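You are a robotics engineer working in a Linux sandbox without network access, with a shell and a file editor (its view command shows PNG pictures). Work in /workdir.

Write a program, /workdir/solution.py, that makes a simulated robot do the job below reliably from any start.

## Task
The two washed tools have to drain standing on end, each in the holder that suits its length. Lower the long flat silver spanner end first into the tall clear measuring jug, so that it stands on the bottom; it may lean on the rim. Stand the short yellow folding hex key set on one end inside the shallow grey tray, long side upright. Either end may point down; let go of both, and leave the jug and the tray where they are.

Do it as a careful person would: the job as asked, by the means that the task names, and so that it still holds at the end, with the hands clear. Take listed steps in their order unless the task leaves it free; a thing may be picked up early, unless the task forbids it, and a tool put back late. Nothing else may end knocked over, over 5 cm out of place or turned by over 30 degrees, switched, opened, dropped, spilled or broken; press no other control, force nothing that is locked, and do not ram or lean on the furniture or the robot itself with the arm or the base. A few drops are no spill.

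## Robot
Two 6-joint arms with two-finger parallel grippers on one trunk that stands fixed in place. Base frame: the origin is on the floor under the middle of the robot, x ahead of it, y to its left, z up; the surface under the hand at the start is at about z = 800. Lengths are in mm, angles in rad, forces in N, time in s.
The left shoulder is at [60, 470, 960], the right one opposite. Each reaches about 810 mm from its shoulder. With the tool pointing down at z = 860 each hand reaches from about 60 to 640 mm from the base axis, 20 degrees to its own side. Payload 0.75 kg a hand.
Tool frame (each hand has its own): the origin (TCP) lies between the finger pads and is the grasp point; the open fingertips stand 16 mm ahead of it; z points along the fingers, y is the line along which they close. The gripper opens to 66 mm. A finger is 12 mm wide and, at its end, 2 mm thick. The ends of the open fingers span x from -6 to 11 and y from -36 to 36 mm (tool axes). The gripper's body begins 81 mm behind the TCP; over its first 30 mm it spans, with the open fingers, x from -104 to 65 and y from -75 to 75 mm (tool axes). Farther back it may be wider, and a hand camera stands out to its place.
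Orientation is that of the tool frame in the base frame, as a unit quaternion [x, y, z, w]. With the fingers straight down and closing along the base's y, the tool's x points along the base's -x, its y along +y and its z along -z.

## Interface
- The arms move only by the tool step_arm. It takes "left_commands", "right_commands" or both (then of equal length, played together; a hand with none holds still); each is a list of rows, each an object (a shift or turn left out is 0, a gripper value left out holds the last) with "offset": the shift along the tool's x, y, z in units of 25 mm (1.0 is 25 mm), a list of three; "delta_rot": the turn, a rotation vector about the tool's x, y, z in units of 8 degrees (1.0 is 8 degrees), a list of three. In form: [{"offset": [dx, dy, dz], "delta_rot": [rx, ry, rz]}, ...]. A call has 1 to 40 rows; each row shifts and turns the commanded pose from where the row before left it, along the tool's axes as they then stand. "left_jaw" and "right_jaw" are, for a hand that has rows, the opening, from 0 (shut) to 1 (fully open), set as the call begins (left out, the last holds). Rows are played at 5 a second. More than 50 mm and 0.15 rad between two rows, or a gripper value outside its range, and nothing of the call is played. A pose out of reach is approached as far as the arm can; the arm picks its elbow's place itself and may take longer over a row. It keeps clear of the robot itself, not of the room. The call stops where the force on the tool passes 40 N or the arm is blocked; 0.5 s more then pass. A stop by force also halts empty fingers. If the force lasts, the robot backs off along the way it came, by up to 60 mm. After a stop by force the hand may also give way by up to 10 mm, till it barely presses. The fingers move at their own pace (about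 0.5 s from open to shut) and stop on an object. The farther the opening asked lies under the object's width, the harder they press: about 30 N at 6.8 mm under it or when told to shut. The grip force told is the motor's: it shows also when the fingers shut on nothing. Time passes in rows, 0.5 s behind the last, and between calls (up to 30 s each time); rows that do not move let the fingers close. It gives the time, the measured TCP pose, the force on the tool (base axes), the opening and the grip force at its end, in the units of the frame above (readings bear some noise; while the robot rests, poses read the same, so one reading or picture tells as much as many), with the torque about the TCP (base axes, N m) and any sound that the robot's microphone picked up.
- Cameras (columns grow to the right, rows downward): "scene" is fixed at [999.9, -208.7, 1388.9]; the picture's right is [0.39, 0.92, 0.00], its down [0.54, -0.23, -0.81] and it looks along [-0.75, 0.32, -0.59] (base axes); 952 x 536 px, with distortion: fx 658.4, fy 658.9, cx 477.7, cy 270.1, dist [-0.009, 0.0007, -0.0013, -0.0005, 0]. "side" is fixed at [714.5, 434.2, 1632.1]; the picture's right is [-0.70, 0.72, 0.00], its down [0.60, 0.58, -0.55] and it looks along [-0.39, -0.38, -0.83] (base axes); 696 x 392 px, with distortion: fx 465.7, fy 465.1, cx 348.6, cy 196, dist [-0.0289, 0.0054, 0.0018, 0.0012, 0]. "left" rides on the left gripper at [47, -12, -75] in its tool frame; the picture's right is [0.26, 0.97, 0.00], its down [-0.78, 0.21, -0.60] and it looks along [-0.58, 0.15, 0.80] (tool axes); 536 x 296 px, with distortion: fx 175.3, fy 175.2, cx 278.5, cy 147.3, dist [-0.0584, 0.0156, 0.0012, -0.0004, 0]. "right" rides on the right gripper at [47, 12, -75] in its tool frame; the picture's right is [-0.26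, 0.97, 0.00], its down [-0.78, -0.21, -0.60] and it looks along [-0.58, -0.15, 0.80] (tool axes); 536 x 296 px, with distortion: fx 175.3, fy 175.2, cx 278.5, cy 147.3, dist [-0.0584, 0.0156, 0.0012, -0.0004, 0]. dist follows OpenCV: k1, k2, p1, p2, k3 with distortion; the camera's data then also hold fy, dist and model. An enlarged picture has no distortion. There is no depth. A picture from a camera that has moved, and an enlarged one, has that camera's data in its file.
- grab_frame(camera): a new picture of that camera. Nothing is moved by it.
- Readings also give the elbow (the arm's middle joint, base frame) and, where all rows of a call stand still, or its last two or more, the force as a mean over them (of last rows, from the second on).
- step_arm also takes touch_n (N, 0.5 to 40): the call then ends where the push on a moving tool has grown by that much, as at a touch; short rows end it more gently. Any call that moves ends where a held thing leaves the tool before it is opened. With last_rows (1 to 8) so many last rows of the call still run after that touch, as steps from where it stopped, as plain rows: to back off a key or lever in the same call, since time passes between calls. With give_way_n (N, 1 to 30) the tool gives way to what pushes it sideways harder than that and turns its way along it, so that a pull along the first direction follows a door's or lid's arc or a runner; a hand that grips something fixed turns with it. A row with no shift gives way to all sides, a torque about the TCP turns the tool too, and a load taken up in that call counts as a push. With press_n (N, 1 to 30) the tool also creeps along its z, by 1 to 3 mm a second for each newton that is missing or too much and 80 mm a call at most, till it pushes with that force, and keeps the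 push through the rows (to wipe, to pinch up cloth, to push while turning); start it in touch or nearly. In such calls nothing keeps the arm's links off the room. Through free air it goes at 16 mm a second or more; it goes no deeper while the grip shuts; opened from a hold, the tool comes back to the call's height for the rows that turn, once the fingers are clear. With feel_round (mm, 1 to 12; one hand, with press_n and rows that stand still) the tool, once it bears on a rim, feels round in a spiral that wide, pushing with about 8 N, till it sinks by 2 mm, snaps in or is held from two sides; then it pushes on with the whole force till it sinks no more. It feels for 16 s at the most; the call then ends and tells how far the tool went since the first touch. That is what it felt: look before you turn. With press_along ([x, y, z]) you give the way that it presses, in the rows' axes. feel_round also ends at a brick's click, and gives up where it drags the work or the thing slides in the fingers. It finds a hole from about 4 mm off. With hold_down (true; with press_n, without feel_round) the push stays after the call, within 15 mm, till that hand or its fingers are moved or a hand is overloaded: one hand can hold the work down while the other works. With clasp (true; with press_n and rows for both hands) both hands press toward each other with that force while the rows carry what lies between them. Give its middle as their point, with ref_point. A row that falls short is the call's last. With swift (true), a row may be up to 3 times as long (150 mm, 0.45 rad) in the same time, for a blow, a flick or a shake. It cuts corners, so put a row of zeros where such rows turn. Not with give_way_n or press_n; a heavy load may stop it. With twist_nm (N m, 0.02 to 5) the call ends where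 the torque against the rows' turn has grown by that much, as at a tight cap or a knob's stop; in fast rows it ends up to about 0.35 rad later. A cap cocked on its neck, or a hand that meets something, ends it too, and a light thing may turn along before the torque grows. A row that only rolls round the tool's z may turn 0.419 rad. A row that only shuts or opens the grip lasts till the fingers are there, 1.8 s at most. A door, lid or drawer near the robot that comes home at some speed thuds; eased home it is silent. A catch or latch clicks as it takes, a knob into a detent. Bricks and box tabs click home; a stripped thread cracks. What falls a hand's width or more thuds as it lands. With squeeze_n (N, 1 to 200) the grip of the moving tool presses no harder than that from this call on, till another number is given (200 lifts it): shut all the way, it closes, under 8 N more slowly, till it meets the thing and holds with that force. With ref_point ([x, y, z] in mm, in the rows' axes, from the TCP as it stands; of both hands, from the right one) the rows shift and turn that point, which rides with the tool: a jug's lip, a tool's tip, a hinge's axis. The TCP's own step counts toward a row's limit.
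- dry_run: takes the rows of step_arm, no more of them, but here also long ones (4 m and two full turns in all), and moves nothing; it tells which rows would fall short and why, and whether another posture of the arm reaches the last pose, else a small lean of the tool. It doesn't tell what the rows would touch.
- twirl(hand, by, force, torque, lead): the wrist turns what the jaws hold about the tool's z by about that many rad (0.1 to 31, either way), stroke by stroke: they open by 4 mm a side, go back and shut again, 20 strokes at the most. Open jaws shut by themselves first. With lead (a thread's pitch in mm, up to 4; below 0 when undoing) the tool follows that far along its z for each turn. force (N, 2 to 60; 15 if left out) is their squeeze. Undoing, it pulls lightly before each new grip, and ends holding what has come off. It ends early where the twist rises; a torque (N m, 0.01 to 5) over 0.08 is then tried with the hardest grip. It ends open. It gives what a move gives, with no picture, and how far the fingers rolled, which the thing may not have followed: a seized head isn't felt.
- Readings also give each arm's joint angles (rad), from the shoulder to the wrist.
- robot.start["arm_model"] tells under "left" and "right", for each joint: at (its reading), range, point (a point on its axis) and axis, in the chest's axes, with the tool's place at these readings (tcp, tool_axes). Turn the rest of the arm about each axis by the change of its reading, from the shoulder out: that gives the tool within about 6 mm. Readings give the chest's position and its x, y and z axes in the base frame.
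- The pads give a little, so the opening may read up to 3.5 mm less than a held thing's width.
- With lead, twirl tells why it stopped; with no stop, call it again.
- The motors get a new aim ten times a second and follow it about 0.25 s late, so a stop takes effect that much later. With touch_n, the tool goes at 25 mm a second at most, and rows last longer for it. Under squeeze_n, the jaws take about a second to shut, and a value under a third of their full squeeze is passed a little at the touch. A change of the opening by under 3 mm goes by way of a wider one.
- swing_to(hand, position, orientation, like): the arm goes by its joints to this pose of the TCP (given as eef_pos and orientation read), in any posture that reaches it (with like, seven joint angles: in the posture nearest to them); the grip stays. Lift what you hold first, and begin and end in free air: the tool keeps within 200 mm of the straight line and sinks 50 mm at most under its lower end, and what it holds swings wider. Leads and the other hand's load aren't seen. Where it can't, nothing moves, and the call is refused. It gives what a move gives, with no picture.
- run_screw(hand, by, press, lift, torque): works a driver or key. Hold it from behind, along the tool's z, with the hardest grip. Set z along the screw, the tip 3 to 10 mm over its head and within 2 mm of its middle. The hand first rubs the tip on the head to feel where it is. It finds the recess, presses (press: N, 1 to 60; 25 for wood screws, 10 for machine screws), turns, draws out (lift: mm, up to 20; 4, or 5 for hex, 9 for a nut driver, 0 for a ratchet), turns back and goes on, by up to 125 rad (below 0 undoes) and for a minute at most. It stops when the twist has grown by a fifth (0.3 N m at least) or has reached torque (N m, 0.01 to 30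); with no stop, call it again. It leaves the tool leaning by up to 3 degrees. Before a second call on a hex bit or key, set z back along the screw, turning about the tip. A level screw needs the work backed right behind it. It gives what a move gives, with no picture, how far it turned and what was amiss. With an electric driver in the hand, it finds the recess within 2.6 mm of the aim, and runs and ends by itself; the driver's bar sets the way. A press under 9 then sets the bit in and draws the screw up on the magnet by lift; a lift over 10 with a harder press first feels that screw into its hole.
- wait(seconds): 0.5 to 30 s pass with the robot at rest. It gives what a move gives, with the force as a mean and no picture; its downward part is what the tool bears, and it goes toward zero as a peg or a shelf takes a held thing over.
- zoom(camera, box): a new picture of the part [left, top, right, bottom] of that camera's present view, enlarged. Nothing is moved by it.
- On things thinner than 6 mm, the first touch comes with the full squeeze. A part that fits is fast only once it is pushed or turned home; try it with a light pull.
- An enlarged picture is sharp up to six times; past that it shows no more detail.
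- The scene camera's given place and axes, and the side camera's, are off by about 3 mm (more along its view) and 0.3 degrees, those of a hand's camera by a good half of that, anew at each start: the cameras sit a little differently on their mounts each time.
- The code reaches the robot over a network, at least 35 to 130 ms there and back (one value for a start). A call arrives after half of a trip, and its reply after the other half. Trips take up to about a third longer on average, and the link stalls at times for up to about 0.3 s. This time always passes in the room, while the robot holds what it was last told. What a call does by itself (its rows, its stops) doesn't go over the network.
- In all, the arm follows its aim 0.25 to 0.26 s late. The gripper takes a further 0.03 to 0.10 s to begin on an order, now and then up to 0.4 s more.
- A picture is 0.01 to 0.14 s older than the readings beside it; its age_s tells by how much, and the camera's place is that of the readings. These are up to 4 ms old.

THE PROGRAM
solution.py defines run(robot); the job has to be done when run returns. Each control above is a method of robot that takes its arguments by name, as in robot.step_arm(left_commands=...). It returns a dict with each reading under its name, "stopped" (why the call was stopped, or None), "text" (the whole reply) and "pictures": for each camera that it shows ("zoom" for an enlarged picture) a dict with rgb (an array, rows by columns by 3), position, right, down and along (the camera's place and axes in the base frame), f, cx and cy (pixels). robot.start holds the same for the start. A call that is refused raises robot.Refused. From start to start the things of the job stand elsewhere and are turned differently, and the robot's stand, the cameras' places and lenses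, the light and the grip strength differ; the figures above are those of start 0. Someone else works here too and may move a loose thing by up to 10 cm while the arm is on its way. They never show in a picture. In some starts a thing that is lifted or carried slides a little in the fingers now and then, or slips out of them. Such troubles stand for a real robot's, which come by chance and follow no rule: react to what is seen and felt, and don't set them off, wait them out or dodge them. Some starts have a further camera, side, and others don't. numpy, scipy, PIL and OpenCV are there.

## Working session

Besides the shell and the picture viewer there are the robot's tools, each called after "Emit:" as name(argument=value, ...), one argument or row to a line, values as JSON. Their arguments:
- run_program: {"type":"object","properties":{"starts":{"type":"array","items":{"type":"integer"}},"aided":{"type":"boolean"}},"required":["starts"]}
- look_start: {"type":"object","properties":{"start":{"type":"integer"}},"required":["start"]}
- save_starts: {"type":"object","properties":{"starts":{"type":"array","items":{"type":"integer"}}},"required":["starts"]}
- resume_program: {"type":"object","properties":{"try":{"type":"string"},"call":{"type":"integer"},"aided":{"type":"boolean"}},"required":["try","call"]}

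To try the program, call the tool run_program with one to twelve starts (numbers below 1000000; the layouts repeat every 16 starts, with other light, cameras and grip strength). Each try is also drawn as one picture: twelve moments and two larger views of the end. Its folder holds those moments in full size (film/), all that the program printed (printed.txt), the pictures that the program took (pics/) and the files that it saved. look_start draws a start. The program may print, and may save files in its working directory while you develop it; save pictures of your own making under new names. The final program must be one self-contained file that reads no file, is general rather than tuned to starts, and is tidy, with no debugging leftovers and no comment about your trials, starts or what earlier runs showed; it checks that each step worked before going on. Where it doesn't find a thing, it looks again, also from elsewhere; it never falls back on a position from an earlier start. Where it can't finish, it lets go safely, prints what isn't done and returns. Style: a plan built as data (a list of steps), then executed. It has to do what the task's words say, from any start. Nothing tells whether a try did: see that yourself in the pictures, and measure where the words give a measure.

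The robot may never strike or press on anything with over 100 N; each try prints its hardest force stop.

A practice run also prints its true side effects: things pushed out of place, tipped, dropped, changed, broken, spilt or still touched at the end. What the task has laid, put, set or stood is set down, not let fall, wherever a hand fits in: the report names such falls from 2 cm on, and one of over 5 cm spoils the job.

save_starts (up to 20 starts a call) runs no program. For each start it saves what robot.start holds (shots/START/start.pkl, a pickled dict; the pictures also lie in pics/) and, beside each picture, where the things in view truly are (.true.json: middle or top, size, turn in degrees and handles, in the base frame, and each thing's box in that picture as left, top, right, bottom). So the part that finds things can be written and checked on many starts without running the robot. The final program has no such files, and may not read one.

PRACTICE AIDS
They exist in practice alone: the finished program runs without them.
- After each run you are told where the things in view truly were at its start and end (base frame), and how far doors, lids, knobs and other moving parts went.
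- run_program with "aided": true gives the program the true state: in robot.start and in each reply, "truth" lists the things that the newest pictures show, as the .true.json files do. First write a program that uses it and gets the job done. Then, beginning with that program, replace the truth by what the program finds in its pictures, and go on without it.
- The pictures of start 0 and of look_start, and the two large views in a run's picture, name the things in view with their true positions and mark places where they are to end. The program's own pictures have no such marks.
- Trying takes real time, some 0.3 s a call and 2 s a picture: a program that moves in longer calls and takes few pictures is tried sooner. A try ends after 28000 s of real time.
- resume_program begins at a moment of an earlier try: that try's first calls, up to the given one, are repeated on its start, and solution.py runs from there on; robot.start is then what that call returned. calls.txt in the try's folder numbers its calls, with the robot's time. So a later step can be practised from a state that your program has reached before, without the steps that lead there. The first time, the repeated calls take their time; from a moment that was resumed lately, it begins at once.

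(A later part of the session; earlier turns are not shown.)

```bash
cd /workdir; cat src/50_planning.py src/60_rig.py
```

```text
# ------------------------------------------------------------------------------------ planning

ROBOT_PLATE = box((-300, 190), (-605, 605), (780, 840))


def hull_of(thing, frame):
    """Boxes that cover a thing, in the base frame."""
    return [placed(frame, block) for block in thing.blocks]


def edge_points(blocks, spacing):
    return np.concatenate([along_edges(block, spacing) for block in blocks])


def disc(radius):
    size = 2 * int(radius) + 1
    return cv2.getStructuringElement(cv2.MORPH_ELLIPSE, (size, size))


@functools.cache
def hand_points(gap):
    """Points on the fingers and on the rest of the hand, in the tool frame."""
    return edge_points(finger_blocks(gap), 16), edge_points(HAND_BLOCKS, 16)


def cells_under(points):
    cells = ((points[:, :2] - GRID[0, 0, :2]) / CELL).round()
    return tuple(np.clip(cells, 0, np.array(GRID.shape[:2]) - 1).astype(int).T)


def crowding(clearance, wanted):
    """The cost of passing an obstacle this closely."""
    return 8 * (max(0.0, wanted - clearance) / wanted) ** 2 + (10 if clearance <= 0 else 0)


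class Terrain:
    """A height map of obstacles, raised to cover some boxes; it rates hand poses and routes."""
    RADII = np.array([0, 3, 6, 9, 12, 15, 18, 24, 30, 42])

    def __init__(self, heights, blocks, area):
        self.inland = cv2.distanceTransform(area.astype(np.uint8), cv2.DIST_L2, 3) * CELL
        self.heights = heights.astype(np.float32)
        for block in blocks + [ROBOT_PLATE]:
            cells = ((block[:, 1::-1] - GRID[0, 0, 1::-1]) / CELL).round().astype(np.int32)
            under = cv2.fillConvexPoly(np.zeros(heights.shape, np.float32), cv2.convexHull(cells), block[:, 2].max())
            self.heights = np.maximum(self.heights, under)
        self.tops = np.array([cv2.dilate(self.heights, disc(radius / CELL)) for radius in self.RADII])

    def clearance(self, points):
        above = points[:, 2] - self.tops[(slice(None), *cells_under(points))]
        if above[0].min() < 0:
            return above[0].min() / 4
        return min(np.maximum(above, self.RADII[:, None]).min(), self.RADII[-1])

    def pose_cost(self, arm, hand, gap, load=None, joints=None, room=20.0):
        """The cost of a hand's pose, with the points of its load given in the tool frame."""
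        slack = arm.slack(arm.solve(hand) if joints is None else joints)
        if slack < 0.03:
            return np.inf
        fingers, body = hand_points(round(gap))
        cost = crowding(self.clearance(placed(hand, fingers)), room - 8) + (max(0.0, 0.25 - slack) / 0.08) ** 2
        for points in (placed(hand, part) for part in (body, load) if part is not None):
            cost += crowding(min(self.clearance(points), points[:, 2].min() - BENCH_Z), room)
        return cost

    def way_cost(self, arm, hands, joints, gap, load):
        """The cost of passing through some poses; a load is best kept well inside the bench's edges."""
        if min(map(arm.slack, joints)) < 0 or np.abs(np.diff(joints, axis=0)).max() > 0.35:
            return np.inf
        cost = max(self.pose_cost(arm, hand, gap, load, angles, room=40) for hand, angles in zip(hands, joints))
        if load is not None:
            inland = self.inland[cells_under(np.array([placed(hand, load.mean(axis=0)) for hand in hands]))]
            cost += 15 * np.mean(np.maximum(0, 1 - inland / 90) ** 2)
        return cost + np.abs(np.diff(joints, axis=0)).sum() / 8

    def route(self, arm, first, last, gap, load=None):
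        """The cost and the poses of the cheapest route up, across and down between two hand poses."""
        best = np.inf, None
        for rise, drop in sorted(itertools.product((0, 50, 100, 150, 200, 260), (0, 50, 120, 200)), key=sum):
            climb = (rise + drop) / 150
            ends = shifted(first, rise * Z), shifted(last, drop * Z)
            if climb >= best[0] or min(arm.slack(arm.solve(end)) for end in ends) < 0:
                continue
            sweep, line = arm.sweep(*map(arm.solve, ends)), straight(*ends, stride=30)
            for hands, joints in ((list(map(arm.tool, sweep)), sweep), (line, list(map(arm.solve, line)))):
                cost = climb + self.way_cost(arm, hands, joints, gap, load)
                if cost < best[0]:
                    best = cost, straight(first, ends[0])[:-1] + hands + straight(ends[1], last)[1:]
        return best


def hidden_share(eye, points, blocks):
    """The share of points that some box hides from the eye."""
    hidden = np.zeros(len(points), bool)
    for block in blocks:
        to_cube = inv((block[[4, 2, 1]] - block[0]).T).T
        hidden |= sight_crosses(box((0, 1), (0, 1), (0, 1)), (eye - block[0]) @ to_cube, (points - block[0]) @ to_cube, 1)
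    return hidden.mean()


# How a tool is held: grip is the hand's pose in the tool's frame, up the tool's axis that ends upright.
Hold = namedtuple("Hold", "arm grip up")
# The tool's poses in its holder's frame: where it hovers over the rim, and where it stands.
Stand = namedtuple("Stand", "entry target cost")

SLANTS = np.array([15, 25, 33, 41]) * DEG
JUG_LEAN = -16 * DEG
HOVER = 25.0
EASY_COST = 18.0        # a way that costs less touches nothing that is known or unseen
COST_LIMIT = 40.0


def held_width(tool, grip):
    return abs(grip[:3, 1]) @ tool.waist


def grips(tool, frame):
    """Slanted grips on a lying tool, with the hand's camera over the end that is to go up."""
    underside = frame[2, 3] - abs(frame[2, :3]) @ (tool.half * (0, 1, 1))
    for end, slant in itertools.product((1, -1), SLANTS):
        along = unit(end * frame[:3, 0] * (1, 1, 0))
        x, z = along * np.cos(slant) - Z * np.sin(slant), -along * np.sin(slant) - Z * np.cos(slant)
        axes = np.column_stack([x, np.cross(z, x), z])
        hand = pose(axes, placed(frame, end * tool.grip_offset * X) - axes @ FINGERTIP)
        hand[2, 3] = underside + tool.tip_height + 16 * np.cos(slant) + 7 * np.sin(slant)
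        yield inv(frame) @ hand, end * X, slant


def upended(tool, hold, foot, toward_hand, lean):
    """The pose of a held tool with its lower end at a point and its top leaning toward the hand."""
    back = unit(np.cross(hold.up, np.cross(-hold.grip[:3, 2], hold.up)))
    axes = (turn(np.cross(Z, toward_hand), lean) @ np.column_stack([Z, toward_hand, np.cross(Z, toward_hand)])
            @ np.array([hold.up, back, np.cross(hold.up, back)]))
    return pose(axes, foot + tool.half[0] * axes @ hold.up)


def stands(tool, holder, hold):
    """The ways to bring a held tool down into its holder, from all sides."""
    for toward_hand in heading(np.arange(0, 360, 15) * DEG):
        if holder is JUG:
            choices = [(6 * toward_hand, JUG_LEAN + tilt, JUG_LEAN, tilt) for tilt in np.array([0, 16, 32]) * DEG]
        else:
            choices = [(offset * X, 0.0, 0.0, abs(offset) / 50) for offset in (-22, 0, 22)]
        for foot, first_lean, last_lean, cost in choices:
            entry = upended(tool, hold, foot + (holder.half[2] + HOVER) * Z, toward_hand, first_lean)
            target = upended(tool, hold, foot + holder.floor * Z, toward_hand, last_lean)
            yield Stand(entry, target, cost)


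def viewpoint(hand):
    """Where the hand waits before a grip, so that its camera takes in the whole tool."""
    return hand @ pose(position=(22, 0, -65))


def withdrawn(hand):
    return hand @ pose(position=-60 * Z)


def overlooks(arm, spot):
    """Poses of a hand whose camera looks down on a spot of the bench, the steepest view first."""
    outward = np.arctan2(*(spot - arm.shoulder)[1::-1])
    for lean, height in itertools.product(np.array([8, -5, -18, -30, -42]) * DEG, (330, 380)):
        axes = turn(Z, outward) @ turn(Y, np.pi + lean)
        ray = axes @ (WIDE_SIGHT * (1, arm.mirror, 1))
        yield pose(axes, spot + ray * height / ray[2] - axes @ (HAND_CAMERA * (1, arm.mirror, 1)))


class Planner:
    """Chooses the hold and the stand for one tool, given its holder's pose and the obstacles."""

    def __init__(self, tool, holder, place, terrain):
        self.tool, self.holder, self.place, self.terrain = tool, holder, place, terrain

    def hand_at(self, hold, frame):
        """The hand's pose when the tool has this pose in the holder's frame."""
        return self.place @ frame @ hold.grip

    def stand_cost(self, hold, stand):
        entry, target = self.hand_at(hold, stand.entry), self.hand_at(hold, stand.target)
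        cost = stand.cost
        for hand, gap in ((entry, held_width(self.tool, hold.grip)), (target, self.tool.parting),
                          (withdrawn(target), self.tool.parting)):
            cost += self.terrain.pose_cost(hold.arm, hand, gap) if cost < COST_LIMIT else 0
        return cost

    def rated_stands(self, hold):
        """The stands that the arm can reach, each with its cost, the best first."""
        rated = [(self.stand_cost(hold, stand), stand) for stand in stands(self.tool, self.holder, hold)]
        return sorted((entry for entry in rated if entry[0] < COST_LIMIT), key=lambda entry: entry[0])

    def carry(self, hold, hand, stand):
        """The cost and the poses of the route of a held tool to a stand's entry."""
        return self.terrain.route(hold.arm, hand, self.hand_at(hold, stand.entry),
                                  held_width(self.tool, hold.grip), edge_points(hull_of(self.tool, inv(hold.grip)), 20))

    def best_stand(self, hold, hand):
        """The cost, the stand and the route of the best way of a held tool into the holder."""
        ways = []
        for cost, stand in self.rated_stands(hold)[:8]:
            way_cost, poses = self.carry(hold, hand, stand)
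            ways.append((cost + way_cost, stand, poses))
        return min(ways, key=lambda way: way[0], default=(np.inf, None, None))

    def holds(self, arms, frame):
        """The holds by which the tool can be taken from a pose, each with its cost."""
        for arm, (grip, up, slant) in itertools.product(arms, grips(self.tool, frame)):
            hand = frame @ grip
            cost = self.terrain.pose_cost(arm, hand, self.tool.opening)
            cost += self.terrain.pose_cost(arm, viewpoint(hand), FULL_GAP)
            if cost < COST_LIMIT:
                yield cost + abs(slant - 30 * DEG) / (20 * DEG), Hold(arm, grip, up)

    def best_hold(self, arms, frame):
        """The cost and the hold of the best way from a lying pose into the holder."""
        ways = [(cost + stand_cost, hold, stand) for cost, hold in self.holds(arms, frame)
                for stand_cost, stand in self.rated_stands(hold)[:3]]
        ways.sort(key=lambda way: way[0])
        return min(((cost + self.carry(hold, frame @ hold.grip, stand)[0], hold) for cost, hold, stand in ways[:12]),
                   key=lambda way: way[0], default=(np.inf, None))


# --------------------------------------------------------------------------------------- robot

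TOUCH_FORCE = 4.0


def rows_of(poses):
    """The rows of step_arm that lead through some poses."""
    return [{"offset": ((inv(a) @ b)[:3, 3] / 25).tolist(), "delta_rot": (rotation_between(a, b) / (8 * DEG)).tolist()}
            for a, b in zip(poses, poses[1:])]


class Rig:
    """The robot with its latest readings.  Moves start from the pose that is read."""

    def __init__(self, robot):
        self.robot = robot
        self.reading = robot.start
        self.arms = [Arm(side, robot.start) for side in ("right", "left")]
        self.loads = {arm: [] for arm in self.arms}     # boxes that cover what each hand holds, in its frame
        self.fixed = {camera: View(camera, picture)
                      for camera, picture in robot.start["pictures"].items() if camera in FIXED_CAMERAS}

    def hand(self, arm):
        return pose(Rotation.from_quat(self.reading[f"{arm.side}_orientation"]).as_matrix(),
                    self.reading[f"{arm.side}_eef_pos"])

    def joints(self, arm):
        return np.delete(self.reading[f"{arm.side}_joint angles"], 2)

    def gap(self, arm):
        return self.reading[f"{arm.side}_finger_gap"]

    def load_blocks(self, arm):
        return [placed(self.hand(arm), block) for block in self.loads[arm]]

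    def blocks(self, arm):
        return arm.blocks(self.joints(arm), self.hand(arm), self.gap(arm)) + self.load_blocks(arm)

    def pause(self):
        self.reading = self.robot.wait(seconds=1)

    def play(self, arm, rows, **options):
        for first in range(0, len(rows), 40):
            try:
                self.reading = self.robot.step_arm(**{f"{arm.side}_commands": rows[first:first + 40]}, **options)
            except self.robot.Refused as refusal:
                raise Setback(f"the {arm.side} arm refused a move: {refusal}") from refusal
            if self.reading["stopped"]:
                raise Setback(self.reading["stopped"])

    def follow(self, arm, poses):
        if poses is None:
            raise Setback(f"there is no route for the {arm.side} arm")
        self.play(arm, rows_of(poses))

    def move(self, arm, goal, within=np.inf, stride=20.0):
        """Go straight to a pose, and make up for the soft joints until the reading is near it."""
        for _ in range(3):
            self.follow(arm, straight(self.hand(arm), goal, stride))
            distance, angle = apart(self.hand(arm), goal)
            if distance < within and angle < within * 0.5 * DEG:
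                break

    def touch_down(self, arm, down):
        """Sink along a direction until the hand or its load bears lightly on something."""
        for _ in range(7):
            before = self.hand(arm)
            self.play(arm, [{}] * 5, press_n=TOUCH_FORCE, press_along=(down @ before[:3, :3]).tolist())
            if (self.hand(arm) - before)[:3, 3] @ down < 1.5:
                return

    def set_gap(self, arm, gap):
        self.play(arm, [{}], **{f"{arm.side}_jaw": gap / FULL_GAP})

    def masks(self, camera):
        """Boxes that cover what a camera sees of the robot."""
        return [block for arm in self.arms for block in
                (placed(self.hand(arm), finger_blocks(self.gap(arm))) if arm.side == camera else self.blocks(arm))]

    def view(self, camera):
        return View(camera, self.robot.grab_frame(camera=camera)["pictures"][camera], self.masks(camera))

    def close_up(self, view, points, margin):
        """An enlarged picture of some points of a view and what lies around them; else the view itself."""
        pixels = view.project(points)
        pad = margin * view.scale(points.mean(axis=0))
        low, high = np.maximum(pixels.min(axis=0) - pad, 0), np.minimum(pixels.max(axis=0) + pad, view.open.shape[::-1])
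        if not np.all(high - low > 20):
            return view
        reply = self.robot.zoom(camera=view.camera, box=[int(value) for value in (*low, *high)])
        return View(view.camera, reply["pictures"]["zoom"], self.masks(view.camera))
```

```bash
cd /workdir; cat src/65_bench.py
```

```text
# --------------------------------------------------------------------------------------- bench

VOXELS = GRID + np.arange(4, 100, 8)[:, None, None, None] * Z
SEARCH_SPOTS = box((420,), (-230, 20, 280), (BENCH_Z,))
ON_BENCH = freedom((4, 4, 0), (0, 0, 4 * DEG))
ARM_ERROR = freedom(13, 3.5 * DEG)
FOUND, GONE, STANDING = 0.6, 0.45, 0.62


def sight(view, outline_of, guess, spread, pivot=None, trials=2000):
    """Fit an outline to one view."""
    return fit_pose([view], outline_of, guess, spread, pivot, trials)


def settled(frame, rest):
    """A measured pose, put level on the bench."""
    base = frame @ inv(rest)
    return pose(turn(Z, np.arctan2(base[1, 0], base[0, 0])), (*frame[:2, 3], BENCH_Z)) @ rest


class Bench:
    """What is known of the bench top: the things of the job, and the space that was seen to be empty."""

    def __init__(self, rig):
        self.rig = rig
        self.things = {}
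        self.area = np.zeros(GRID.shape[:2], bool)
        self.empty = np.zeros(VOXELS.shape[:-1], bool)
        self.clutter = np.zeros(GRID.shape[:2])
        self.hints = {}     # for each fixed camera, the voxels in line with something strange, and with a known thing

    def terrain(self, arm=None, without=None, aloft=False):
        """The obstacles for an arm, the other arm among them; aloft, the jug may stand anywhere."""
        blocks = [block for thing, frame in self.things.items() if thing is not without for block in hull_of(thing, frame)]
        blocks += [block for other in self.rig.arms if arm not in (None, other) for block in self.rig.blocks(other)]
        return Terrain(np.maximum(self.clutter, aloft * (BENCH_Z + JUG.height)), blocks, self.area)

    def travel(self, arm, goal, aloft=False):
        """Take a hand and its load to a pose, clear of all obstacles."""
        load = edge_points(self.rig.loads[arm], 20) if self.rig.loads[arm] else None
        _, poses = self.terrain(arm, aloft=aloft).route(arm, self.rig.hand(arm), goal, self.rig.gap(arm), load)
        self.rig.follow(arm, poses)

    def park(self, arm):
        """Fold an arm away to where it hides least of the bench from the scene camera."""
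        points = box(np.linspace(230, 620, 10), np.linspace(-400, 450, 20), (BENCH_Z, BENCH_Z + 120))
        options = []
        for angle in np.array([90, 60, 30, 0, -30]) * DEG:
            hand = pose(turn(Z, arm.mirror * angle) @ turn(Y, np.pi),
                        arm.shoulder + 250 * heading(arm.mirror * angle) + 130 * Z)
            hidden = hidden_share(self.rig.fixed["scene"].eye, points, arm.blocks(arm.solve(hand), hand, FULL_GAP))
            options.append((hidden - 0.01 * angle, hand))
        hand = min(options, key=lambda option: option[0])[1]
        if apart(self.rig.hand(arm), hand)[0] > 40:
            self.travel(arm, hand, aloft=True)

    def overlook(self, spot):
        """Bring a hand's camera over a spot; returns that arm, or None if neither gets there."""
        for arm in sorted(self.rig.arms, key=lambda arm: np.linalg.norm(spot - arm.shoulder)):
            terrain = self.terrain(arm, aloft=True)
            for hand in overlooks(arm, spot):
                if terrain.pose_cost(arm, hand, FULL_GAP, room=50) < 2:
                    self.travel(arm, hand, aloft=True)
                    return arm
        return None

    def look_around(self, spots, satisfies):
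        """Look with the fixed cameras, then with the hands' over some spots, until the views satisfy."""
        for arm in self.rig.arms:
            self.park(arm)
        satisfied = satisfies([self.rig.view(camera) for camera in self.rig.fixed])
        for spot in spots:
            arm = None if satisfied else self.overlook(spot * (1, 1, 0) + BENCH_Z * Z)
            if arm:
                satisfied = satisfies([self.rig.view(arm.side)])
                self.park(arm)
        return satisfied

    def examine(self, view, thing, frame):
        """Fit a thing that rests on the bench to an enlarged picture."""
        view = self.rig.close_up(view, np.concatenate(hull_of(thing, frame)), 45 if thing is JUG else 20)
        turns = np.arange(0, 360, 30) * DEG if thing is JUG else [0]
        lift, tilt = (0, 0) if view.fixed else (6, 2 * DEG)
        spread = freedom((3, 3, lift), (tilt, tilt, (12 if thing is JUG else 2) * DEG))
        return max((sight(view, thing.outline, frame @ pose(turn(Z, yaw)), spread, trials=200) for yaw in turns), key=merit)

    def search(self, view, thing):
        """The pose of a thing that rests on the bench, or None if the view does not show it."""
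        fits = [(fit_pose([view], thing.outline, place, ON_BENCH, trials=200), rest)
                for rest in thing.rests for place in likely_places([view], thing, rest, self.area, 6)]
        for fit, rest in sorted(fits, key=lambda entry: -merit(entry[0]))[:3]:
            fit = self.examine(view, thing, fit.pose)
            if merit(fit) > FOUND:
                return settled(fit.pose, rest)
        return None

    def search_holder(self, view, tool, holder):
        """The pose of a tool that stands in its holder, or None if the view does not show it so."""
        place = self.things[holder]
        stances = list(holder.stances(tool))
        view = self.rig.close_up(view, np.concatenate([placed(place @ frame, box(*zip(-tool.half, tool.half)))
                                                       for frame, _ in stances]), 10)
        seen = sight(view, holder.outline, place, ON_BENCH if view.fixed else ARM_ERROR, None if view.fixed else view.eye).pose
        fits = [sight(view, tool.outline_aloft, seen @ frame, np.kron(np.eye(2), seen[:3, :3]) @ spread, trials=200)
                for frame, spread in stances]
        fits = [fit for fit in fits if merit(fit) > STANDING and tool.is_legible(placed(inv(fit.pose), view.eye))]
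        return place @ inv(seen) @ max(fits, key=merit).pose if fits else None

    def has_gone(self, thing):
        """Whether a fixed camera that has a thing's place in view finds it empty."""
        for view in self.rig.fixed.values():
            fit = self.examine(view, thing, self.things[thing])
            if fit.seen > 0.5:
                return fit.support < GONE
        return False

    def map_clutter(self, views):
        """Estimate how high whatever is neither bench nor a known thing may stand on each cell."""
        known = [block for thing, frame in self.things.items() for block in hull_of(thing, frame)]
        for view in views:
            doubt = 2 if view.fixed else 14
            explained = cv2.dilate(view.shadow(known), disc(doubt + 2))
            strange = cv2.morphologyEx((view.colour("bench") < 0.5) * view.open * (1 - explained), cv2.MORPH_OPEN, disc(1))
            pixels = view.project(VOXELS)
            visible = pick(view.open * (1 - explained), pixels) > 0.99
            self.empty |= visible & (pick(cv2.dilate(strange, disc(doubt)), pixels) < 0.5)
            if view.fixed:
                self.hints[view.camera] = visible & (pick(strange, pixels) > 0.5), pick(explained, pixels) > 0.01
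        blocked, excused = np.any(list(self.hints.values()), axis=0)
        filled = ~self.empty & (blocked | ~excused)
        inland = cv2.erode(self.area.astype(np.uint8), disc(7)) > 0
        footing = cv2.dilate((filled[0] & inland).astype(np.uint8), disc(5)) > 0
        self.clutter = np.where(filled & footing, VOXELS[..., 2] + 4, 0).max(axis=0)

    def take_in(self, views, wanted):
        """Look for those of some things that are missing, and for obstacles."""
        if views[0].fixed:
            self.area |= bench_area(views)
        for thing, view in itertools.product(wanted, views):
            frame = None if thing in self.things else self.search(view, thing)
            if frame is not None:
                self.things[thing] = frame
        self.map_clutter(views)
```

```bash
cd /workdir; cat src/70_steps.py; cat dev/shim.py; cat build.sh
```

```text
# --------------------------------------------------------------------------------------- steps

CONFIRMED = 0.6
FAR_OFF = 32.0      # more than the arm's own error
JOINT_PLAY = 28.0   # this much of a rise is lost in the soft joints after a move downward


class Job:
    """The steps that take one tool into its holder, and what they have found out so far."""

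    def __init__(self, rig, bench, tool, holder):
        self.rig, self.bench, self.tool, self.holder = rig, bench, tool, holder
        self.planner = self.hold = self.stand = None
        self.aim = None         # the pose of the thing that the hand approaches, as the hand's camera tells it
        self.berth = None       # where the tool was taken from
        self.doubted = {}       # where each thing was believed to be when it last seemed to have been moved
        self.setbacks, self.done = 0, False

    @property
    def arm(self):
        return self.hold.arm

    @property
    def hand(self):
        return self.rig.hand(self.arm)

    @property
    def held(self):
        return self.hand @ inv(self.hold.grip)

    def holding(self):
        return self.hold is not None and bool(self.rig.loads[self.arm]) and self.rig.gap(self.arm) > 1.5

    def grips_evenly(self):
        return abs(self.rig.gap(self.arm) - held_width(self.tool, self.hold.grip)) < 5

    def note_grip(self, frame):
        self.hold = self.hold._replace(grip=inv(frame) @ self.hand)
        self.rig.loads[self.arm] = hull_of(self.tool, inv(self.hold.grip))

    def doubt(self, thing):
        """Have a thing looked for anew, unless that was done before and it had stayed in place."""
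        place, earlier = self.bench.things[thing], self.doubted.get(thing)
        if earlier is None or apart(place, earlier)[0] > 12:
            self.doubted[thing] = place
            raise Setback(f"the {thing.name} seems to have been moved")

    def take_aim(self, view, thing, spread):
        """Correct the aim by what the hand's camera shows; returns whether it shows the thing well."""
        fit = sight(view, thing.outline, self.aim, spread, self.hand[:3, 3])
        confirmed = fit.support > CONFIRMED and fit.seen > 0.2
        missing = fit.support < GONE and fit.seen > thing.plain_share
        if missing or confirmed and apart(fit.pose, self.aim)[0] > FAR_OFF:
            self.doubt(thing)
        if confirmed:
            self.aim = fit.pose
        return confirmed

    def aim_at_tool(self, spread):
        if not self.take_aim(self.rig.view(self.arm.side), self.tool, spread):
            raise Setback(f"the hand's camera does not show the {self.tool.name}")

    def watch_load(self):
        """Measure how the tool sits in the fingers; returns the picture with the tool masked."""
        if not self.holding():
            raise Setback(f"the {self.tool.name} has left the fingers")
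        view = self.rig.view(self.arm.side)
        play = freedom((5, 2, 4), np.array([1.5, 5, 1.5]) * DEG, self.hand[:3, :3])
        fit = sight(view, self.tool.outline_aloft, self.held, play, placed(self.hand, FINGERTIP))
        if fit.support > CONFIRMED:
            self.note_grip(fit.pose)
        elif not self.grips_evenly():
            raise Impasse(f"the {self.tool.name} sits askew in the fingers")
        return view.without(self.rig.load_blocks(self.arm))

    def update_planner(self):
        self.planner = Planner(self.tool, self.holder, self.bench.things[self.holder], self.bench.terrain(without=self.tool))

    def survey(self):
        needed = self.tool, self.holder
        for thing in needed:
            self.bench.things.pop(thing, None)

        def satisfies(views):
            self.bench.take_in(views, THINGS)
            return all(thing in self.bench.things for thing in needed)

        if not self.bench.look_around(SEARCH_SPOTS, satisfies):
            raise Setback(" and ".join(f"the {thing.name} was not found" for thing in needed if thing not in self.bench.things))

    def find_holder(self):
        """Lift the tool out of the holder's reach, and find the holder anew with the fixed cameras."""
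        if self.stand is not None:
            self.rig.move(self.arm, self.aim @ self.stand.entry @ self.hold.grip, within=12, stride=12)
            self.stand = None
        del self.bench.things[self.holder]
        self.bench.take_in([self.rig.view(camera) for camera in self.rig.fixed], [self.holder])
        if self.holder not in self.bench.things:
            raise Impasse(f"the {self.holder.name} is not seen past the arm")
        self.update_planner()

    def choose_hold(self):
        """Plan the way; where unseen parts of the bench make it tight, look at them first."""
        cost = np.inf

        def satisfies(views):
            nonlocal cost
            self.bench.map_clutter(views)
            self.update_planner()
            cost, self.hold = self.planner.best_hold(self.rig.arms, self.bench.things[self.tool])
            return cost < EASY_COST

        if not satisfies([]):
            self.bench.look_around([self.bench.things[thing][:3, 3] for thing in (self.tool, self.holder)], satisfies)
        if cost > COST_LIMIT:
            raise Setback(f"no arm has room to take the {self.tool.name} to the {self.holder.name}")

    def reach_for_tool(self):
        self.aim = self.bench.things[self.tool]
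        self.bench.travel(self.arm, viewpoint(self.aim @ self.hold.grip))
        self.aim_at_tool(ARM_ERROR)

    def straddle_tool(self):
        self.rig.move(self.arm, shifted(self.aim @ self.hold.grip, (self.tool.waist[2] + 17) * Z))
        self.rig.set_gap(self.arm, self.tool.opening)
        self.aim_at_tool(0.3 * ARM_ERROR)
        self.rig.move(self.arm, shifted(self.aim @ self.hold.grip, 2 * Z), stride=7)
        if self.tool.tip_height == 0:
            self.rig.touch_down(self.arm, -Z)
        self.aim_at_tool(0.3 * ARM_ERROR)
        miss = placed(self.hand, FINGERTIP) - placed(self.aim @ self.hold.grip, FINGERTIP)
        if np.any(abs(miss @ self.aim[:3, :3]) > (15, 14, 14)):
            raise Setback(f"the fingers do not straddle the {self.tool.name}")

    def grip_tool(self):
        self.rig.set_gap(self.arm, 0)
        if not self.grips_evenly():
            raise Setback(f"the fingers missed the {self.tool.name}")
        self.berth, self.stand = self.aim, None
        self.note_grip(self.aim)
        del self.bench.things[self.tool]

    def lift_tool(self):
        self.rig.move(self.arm, shifted(self.hand, 60 * Z), stride=10)
        self.watch_load()

    def carry_to_holder(self):
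        cost, stand, poses = self.planner.best_stand(self.hold, self.hand)
        if cost > COST_LIMIT:
            raise Impasse(f"there is no room to stand the {self.tool.name} in the {self.holder.name} with this grip")
        self.rig.follow(self.arm, poses)
        self.stand, self.aim = stand, self.bench.things[self.holder]
        view = self.watch_load()
        if self.planner.stand_cost(self.hold, stand) > COST_LIMIT:
            raise Setback(f"the {self.tool.name} has shifted too far in the fingers")
        self.take_aim(view, self.holder, 0.6 * ARM_ERROR)

    def approach(self, frame):
        """Move the tool to a pose in the holder's frame, and look at both again."""
        self.rig.move(self.arm, self.aim @ frame @ self.hold.grip, within=8, stride=12)
        self.take_aim(self.watch_load(), self.holder, 0.4 * ARM_ERROR)

    def hover_over_holder(self):
        self.approach(self.stand.entry)
        if self.bench.has_gone(self.holder):
            self.doubt(self.holder)

    def lower_into_holder(self):
        for height in (40, 16):
            self.approach(shifted(self.stand.target, height * Z))
        self.rig.touch_down(self.arm, -self.aim[:3, 2])
        self.take_aim(self.watch_load(), self.holder, 0.2 * ARM_ERROR)
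        frame = inv(self.aim) @ self.held
        foot = placed(frame, -self.tool.half[0] * self.hold.up)
        lean = np.arccos(np.clip(frame[:3, :3] @ self.hold.up @ self.stand.target[:3, :3] @ self.hold.up, -1, 1))
        if not self.holder.contains(foot) or abs(foot[2] - self.holder.floor) > 24 or lean > self.holder.leeway:
            raise Setback(f"the {self.tool.name} does not stand well on the bottom of the {self.holder.name}")

    def let_go(self):
        self.bench.things[self.tool] = self.bench.things[self.holder] @ inv(self.aim) @ self.held
        self.back_off()

    def check_standing(self):
        def satisfies(views):
            for view in views:
                frame = self.bench.search_holder(view, self.tool, self.holder)
                if frame is not None:
                    self.bench.things[self.tool] = frame
                    return True
            return False

        place = self.bench.things[self.holder][:3, 3]
        self.done = self.bench.look_around([place, place + 80 * X], satisfies)
        if not self.done:
            raise Setback(f"the {self.tool.name} is not seen standing in the {self.holder.name}")

    def put_back(self):
        if self.holding():
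            hand = self.berth @ self.hold.grip
            self.bench.travel(self.arm, shifted(hand, 60 * Z), aloft=True)
            self.rig.move(self.arm, shifted(hand, 20 * Z), stride=10)
            self.rig.touch_down(self.arm, -Z)

    def back_off(self):
        """Open the fingers and draw them away from whatever stands between them."""
        if self.hold is not None:
            self.rig.loads[self.arm] = []
            self.rig.set_gap(self.arm, self.tool.parting)
            if self.hand[2, 3] < BENCH_Z + 230:
                raised = shifted(self.hand, JOINT_PLAY * Z)
                self.rig.follow(self.arm, straight(self.hand, raised, 10)[:-1] + straight(raised, withdrawn(raised), 12))
            self.rig.set_gap(self.arm, FULL_GAP)

    def clear_away(self):
        for arm in self.rig.arms:
            self.bench.park(arm)


# ---------------------------------------------------------------------------------------- plan

Step = namedtuple("Step", "job action")

FETCH = [Job.survey, Job.choose_hold, Job.reach_for_tool, Job.straddle_tool, Job.grip_tool, Job.lift_tool]
DELIVER = [Job.carry_to_holder, Job.hover_over_holder, Job.lower_into_holder, Job.let_go, Job.check_standing]
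RELEASE = [Job.put_back, Job.back_off]
PATIENCE = 7


def remedy(step, setback):
    """The actions with which a job goes on after a setback."""
    job = step.job
    if job.setbacks > PATIENCE:
        return RELEASE + [Job.clear_away] if job.setbacks < PATIENCE + 4 else []
    if job.holding() and not isinstance(setback, Impasse) and step.action not in RELEASE:
        return [Job.find_holder] + DELIVER
    may_stand = step.action in (Job.survey, Job.hover_over_holder, Job.lower_into_holder, Job.let_go)
    if may_stand and not job.holding() and job.berth is not None and job.holder in job.bench.things:
        return [Job.back_off, Job.check_standing]
    return RELEASE + FETCH + DELIVER


def perform(step):
    step.action(step.job)


def execute(plan, rig):
    """Run the steps; after a setback, a remedy takes the place of what is left of that job."""
    while plan:
        step, *plan = plan
        try:
            perform(step)
        except Setback as setback:
            print(f"{step.job.tool.name}, {step.action.__name__.replace('_', ' ')}: {setback}")
            rig.pause()
            step.job.setbacks += 1
            plan = ([Step(step.job, action) for action in remedy(step, setback)]
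                    + [later for later in plan if later.job is not step.job])


def run(robot):
    rig = Rig(robot)
    bench = Bench(rig)
    jobs = [Job(rig, bench, SPANNER, JUG), Job(rig, bench, HEX_KEY_SET, TRAY)]
    execute([Step(job, action) for job in jobs for action in FETCH + DELIVER], rig)
    for job in jobs:
        print(f"{'Done' if job.done else 'NOT done'}: stand the {job.tool.name} in the {job.holder.name}.")


# ---- development shim
import pickle as _pickle
_NOTES, _TRACE, _STATE = [], [], dict(step='', spy=None, depth=0)
_sight, _perform, _run = sight, perform, run
_best_hold = Planner.best_hold
def _bh(self, *a):
    r = _best_hold(self, *a); _TRACE[-1].setdefault('costs', []).append(round(float(r[0]), 1)); return r
Planner.best_hold = _bh
def sight(view, outline_of, guess, *a, **k):
    fit = _sight(view, outline_of, guess, *a, **k); thing = outline_of.__self__
    n = dict(tag=_STATE['step'], call=len(_STATE['spy'].log), camera=view.camera, picture=view.picture, blocks=view.blocks,
             thing=thing.name, fn=outline_of.__name__, guess=guess, fitted=fit.pose, support=fit.support, seen=fit.seen, args=(a, k))
    if _NOTES and _NOTES[-1]['picture'] is view.picture and _NOTES[-1]['thing'] == thing.name:
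        if merit(fit) > merit(Fit(None, _NOTES[-1]['support'], _NOTES[-1]['seen'])): _NOTES[-1] = n
    else: _NOTES.append(n)
    return fit
def perform(step):
    job = step[0]
    _STATE['step'] = job.tool.name[:3] + ':' + step[1].__name__
    rec = dict(step=_STATE['step'], first=len(_STATE['spy'].log))
    _TRACE.append(rec)
    try: return _perform(step)
    except Setback as e:
        rec['setback'] = str(e); print('call', len(_STATE['spy'].log), end=' '); raise
    finally:
        h = job.hold
        rec.update(last=len(_STATE['spy'].log), things={t.name: f for t, f in job.bench.things.items()}, aim=job.aim, stand=job.stand and tuple(job.stand),
                   hold=h and (h.arm.side, h.grip, h.up), area=job.bench.area, clutter=job.bench.clutter if 'survey' in rec['step'] or 'choose' in rec['step'] else None)
class _Spy:
    def __init__(s, robot):
        s._r = robot; s.start = robot.start; s.Refused = robot.Refused; s.log = []
        if _NO_SIDE: s.start = dict(s.start, pictures={k: v for k, v in s.start['pictures'].items() if k != 'side'})
    def __getattr__(s, name):
        def call(**k):
            r = getattr(s._r, name)(**k); s.log.append((name, k, r)); return r
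        return call
_NO_SIDE = False
def run(robot):
    spy = _STATE['spy'] = _Spy(robot)
    try: _run(spy)
    finally: _pickle.dump(dict(start=robot.start, log=spy.log, notes=_NOTES, trace=_TRACE), open('log.pkl', 'wb'))
#!/bin/bash
cd /workdir; cat src/*.py > solution.py
[ "$1" = final ] || cat dev/shim.py >> solution.py
python3 -m py_compile solution.py && wc -l solution.py
```

```bash
cd /workdir; cat dev/lib.py dev/t16.py dev/t17.py dev/sim.py dev/simrep.py dev/ev.py dev/notes.py; cat /tmp/ed.py; ls runs shots; ls shots/2
```

```text
import glob,sys,pickle,time
sys.path[:0]=['/workdir','/workdir/dev']
from truth import truth,start
from mont import mont
for f in sorted(glob.glob('/workdir/src/*.py')): exec(compile(open(f).read(),f,'exec'))
np.set_printoptions(precision=2,suppress=True,linewidth=170)
def rpose(r,h): return pose(Rotation.from_quat(r[h+'_orientation']).as_matrix(),r[h+'_eef_pos'])
def rq(r,h): return np.delete(np.array(r[h+'_joint angles']),2)
def true_poses(t):
    o={}
    if 'spanner' in t: o[SPANNER]=pose(turn(Z,t['spanner']['yaw']*DEG),t['spanner']['centre'])
    if 'hex key set' in t: o[HEX_KEY_SET]=pose(turn(Z,t['hex key set']['yaw']*DEG),t['hex key set']['centre'])
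    if 'clip tray' in t: o[TRAY]=pose(turn(Z,t['clip tray']['yaw']*DEG+np.pi/2),np.array(t['clip tray']['top'])-4*Z)
    if 'jug' in t: o[JUG]=pose(turn(Z,t['jug']['yaw']*DEG),np.array(t['jug']['top'])-4*Z)
    return o
def draw(view,items,k=1,shade=True):
    im=view.picture['rgb'].copy()
    if shade: im[view.open<.5]=im[view.open<.5]*.6+np.array([60,0,0])
    im=cv2.resize(im,None,fx=k,fy=k,interpolation=cv2.INTER_CUBIC)
    for fn,T,col in items:
        for o,P,px,n in view.trace(fn,T):
            for u in px:
                if np.isfinite(u).all(): cv2.circle(im,tuple(int(a) for a in np.round(((u+.5)*k-.5)*8)),9,col,-1,cv2.LINE_AA,3)
    return im
def yaw_of(T): return np.degrees(np.arctan2(T[1,0],T[0,0]))
from sim import *
ims=[]
for a in sys.argv[1:]:
    n=int(a.rstrip('s'));b=bench_of(n,not a.endswith('s'));ter=b.terrain()
    im=cv2.applyColorMap(np.clip((ter.heights-780)*1.2,0,255).astype(np.uint8),cv2.COLORMAP_JET)[:,:,::-1].copy()
    im[cv2.morphologyEx(b.area.astype(np.uint8),cv2.MORPH_GRADIENT,np.ones((2,2)))>0]=255
    cv2.putText(im,a,(4,16),0,.6,(255,255,255));ims.append(im)
mont(ims,'/workdir/pics/a.png',4)
from sim import *
ims=[]
for n in map(int,sys.argv[1:]):
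    b=bench_of(n);st=start(n);known=[bl for t,f in b.things.items() for bl in hull_of(t,f)]
    for c in b.rig.fixed:
        v=View(c,st['pictures'][c],b.rig.masks(c));px=v.project(GRID)
        im=pick(v.picture['rgb'],px).copy()
        ex=pick(cv2.dilate(v.shadow(known),disc(4)),px)>.5;op=pick(v.open,px)>.99
        im[(pick(v.colour('bench'),px)<.5)&op&~ex,0]=255;im[~op]//=3
        ims.append(cv2.resize(im[:130],None,fx=2.2,fy=2.2))
mont(ims,'/workdir/pics/a.png',2)
from lib import *
class FakeRobot:
    def __init__(s,st): s.start=st
def bench_of(n,side=True):
    st=start(n)
    if not side: st=dict(st,pictures={k:v for k,v in st['pictures'].items() if k!='side'})
    rig=Rig(FakeRobot(st));b=Bench(rig);b.things=true_poses(truth(n))
    views=[View(c,st['pictures'][c],rig.masks(c)) for c in rig.fixed]
    b.area|=bench_area(views);b.map_clutter(views)
    return b
def samples(n,count):
    b=bench_of(n);rng=np.random.default_rng(n);base=dict(b.things)
    for tool,holder in((SPANNER,JUG),(HEX_KEY_SET,TRAY)):
        b.things=dict(base)
        if tool is HEX_KEY_SET: b.things[SPANNER]=base[JUG]@list(JUG.stances(SPANNER))[rng.integers(15)*6][0]
        ter=b.terrain(without=tool);k=0
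        while k<count:
            f=base[tool] if k==0 else shifted(base[tool],rng.uniform(40,110)*heading(np.array(rng.uniform(0,6.3))))@pose(turn(Z,rng.normal()*.7))
            pts=edge_points(hull_of(tool,f),8)
            if k and (ter.heights[cells_under(pts)].max()>790 or ter.inland[cells_under(f[None,:3,3])]<30): continue
            k+=1;yield b,tool,holder,ter,f,k
if __name__=='__main__':
    out=[]
    for n in range(int(sys.argv[1]),16,2):
        for b,tool,holder,ter,f,k in samples(n,8):
            c,h=Planner(tool,holder,b.things[holder],ter).best_hold(b.rig.arms,f)
            out.append((n,tool.name[:3],k,round(float(c),1),f[:2,3].round(0),round(yaw_of(f))))
    pickle.dump(out,open(f'/tmp/sim{sys.argv[1]}.pkl','wb'))
import pickle,numpy as np
o=sorted(pickle.load(open('/tmp/sim0.pkl','rb'))+pickle.load(open('/tmp/sim1.pkl','rb')),key=lambda r:r[:3])
for t in('spa','hex'):
    print(t,'base',[r[3] for r in o if r[1]==t and r[2]==1])
    c=np.array([r[3] for r in o if r[1]==t and r[2]>1]);print(t,len(c),[(lim,round((c>lim).mean(),2)) for lim in(10,18,30,40)])
    print([(r[0],r[3],*r[4].astype(int).tolist(),r[5]) for r in o if r[1]==t and r[3]>30])
from notes import *
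# event log: steps, setbacks, true places whenever they change
L=load(sys.argv[1]);a,b=(int(sys.argv[2]),int(sys.argv[3])) if len(sys.argv)>3 else (0,9999)
last={}
starts={}
for t in L['trace']: starts.setdefault(t['first']+1,[]).append(t)
notes={}
for i,n in enumerate(L['notes']): notes.setdefault(n['call'],[]).append((i,n))
for i,(n,k,r) in enumerate(L['log'],1):
    out=[]
    for t in starts.get(i,[]): out.append(f"== {t['step']} {t.get('costs','')} {t['hold'] and t['hold'][0]} {t.get('setback','')[:60]}")
    if n=='step_arm':
        s='left' if 'left_commands' in k else 'right'
        out.append(f"{i} t{r['time']:.0f} {s[0]} {len(k[s+'_commands'])}r{' press' if 'press_n' in k else ''} {np.round(r[s+'_eef_pos']).astype(int)} F{np.round(r[s+'_force']).astype(int)} g{r[s+'_finger_gap']} {(r['stopped'] or '')[:50]}")
    ch=[]
    for name,x in tr(r).items():
        if name in('spanner','jug','hex key set','clip tray'):
            p=np.array([*(x.get('centre') or x['top']),x['yaw'],x.get('tilt',0)])
            if name in last and abs(p-last[name]).max()>2.5: ch.append(f"{name[:4]}{p.astype(int)}");last[name]=p
            last.setdefault(name,p)
    if ch: out.append(f"   {i} true "+' '.join(ch))
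    for j,m in notes.get(i,[]):
        d=m['fitted'][:3,3]-m['guess'][:3,3]
        out.append(f"   {i} #{j} {m['camera'][:2]} {m['thing'][:4]} {m['support']:.2f}/{m['seen']:.2f} d{d.round(0).astype(int)} r{np.degrees(apart(m['guess'],m['fitted'])[1]):.0f}")
    if a<=i<=b and out: print('\n'.join(out))
from lib import *
import os,re
TH={t.name:t for t in (SPANNER,HEX_KEY_SET,TRAY,JUG)}
def load(run):
    a=str(run).split('_')
    d=glob.glob(f'/workdir/runs/{int(a[0]):03d}_'+(f'start{a[1]}' if len(a)>1 else '*'))[0]
    return pickle.load(open(d+'/log.pkl','rb'))
def tr(r): return {x['name']:x for x in r.get('truth',[])}
def nview(n): return View(n['camera'],n['picture'],n['blocks'])
def nimg(n,W=536,i=''):
    v=nview(n);fn=getattr(TH[n['thing']],n.get('fn','outline'));k=min(W/v.open.shape[1],W*.66/v.open.shape[0])
    im=draw(v,[(fn,n['guess'],(255,255,0)),(fn,n['fitted'],(255,0,255))],k,shade=True)
    im=np.pad(im,((0,max(0,int(W*.56)-im.shape[0])),(0,max(0,W-im.shape[1])),(0,0)))
    cv2.putText(im,f"{i} {n['tag']} {n['support']:.2f} {n['seen']:.2f}",(4,14),0,.5,(255,255,255),1);return im
def table(L):
    for i,n in enumerate(L['notes']):
        d=n['fitted'][:3,3]-n['guess'][:3,3]
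        print(f"{i:2d} c{n['call']:3d} {n['tag']:22s} {n['camera']:5s} {n['thing'][:4]} {n['support']:.2f} {n['seen']:.2f} d{d.round(0)} r{np.degrees(n['guess'][:3,:3]@rotation_between(n['guess'],n['fitted'])).round(0)}")
if __name__=='__main__':
    L=load(sys.argv[1]);N=L['notes']
    if len(sys.argv)==2: table(L);sys.exit()
    I=range(len(N)) if sys.argv[2]=='all' else [j for p in sys.argv[2].split(',') for j in (range(int(p.split('-')[0]),int(p.split('-')[1])+1) if '-' in p else [int(p)])]
    W=int(sys.argv[3]) if len(sys.argv)>3 else 480
    mont([nimg(N[i],W,i) for i in I],'/workdir/pics/a.png',max(1,1920//W))
def sub(path,a,b):
    path='/workdir/src/'+path
    s=open(path).read(); assert s.count(a)==1,(path,s.count(a),a); open(path,'w').write(s.replace(a,b))
def between(path,a,b,new):
    path='/workdir/src/'+path
    s=open(path).read(); i=s.index(a); j=s.index(b,i); open(path,'w').write(s[:i]+new+s[j:])
runs:
002_start0
003_start0
004_start0
005_start0
006_start0
007_start0
008_start5
009_start2
010_start2
011_start0
012_start1
012_start13
012_start4
012_start6
013_start5
013_start6
013_start7
014_start15
014_start5
014_start7
014_start8

shots:
0
1
10
11
12
13
14
15
2
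3
4
5
6
7
8
9
pics
start.pkl
```

```bash
cd /workdir/dev; time python3 t16.py 0 1 2 3 4 5 6 7 8 9 10 11 12 13 14 15
```

```text
real	0m6.563s
user	0m6.356s
sys	0m0.814s
```

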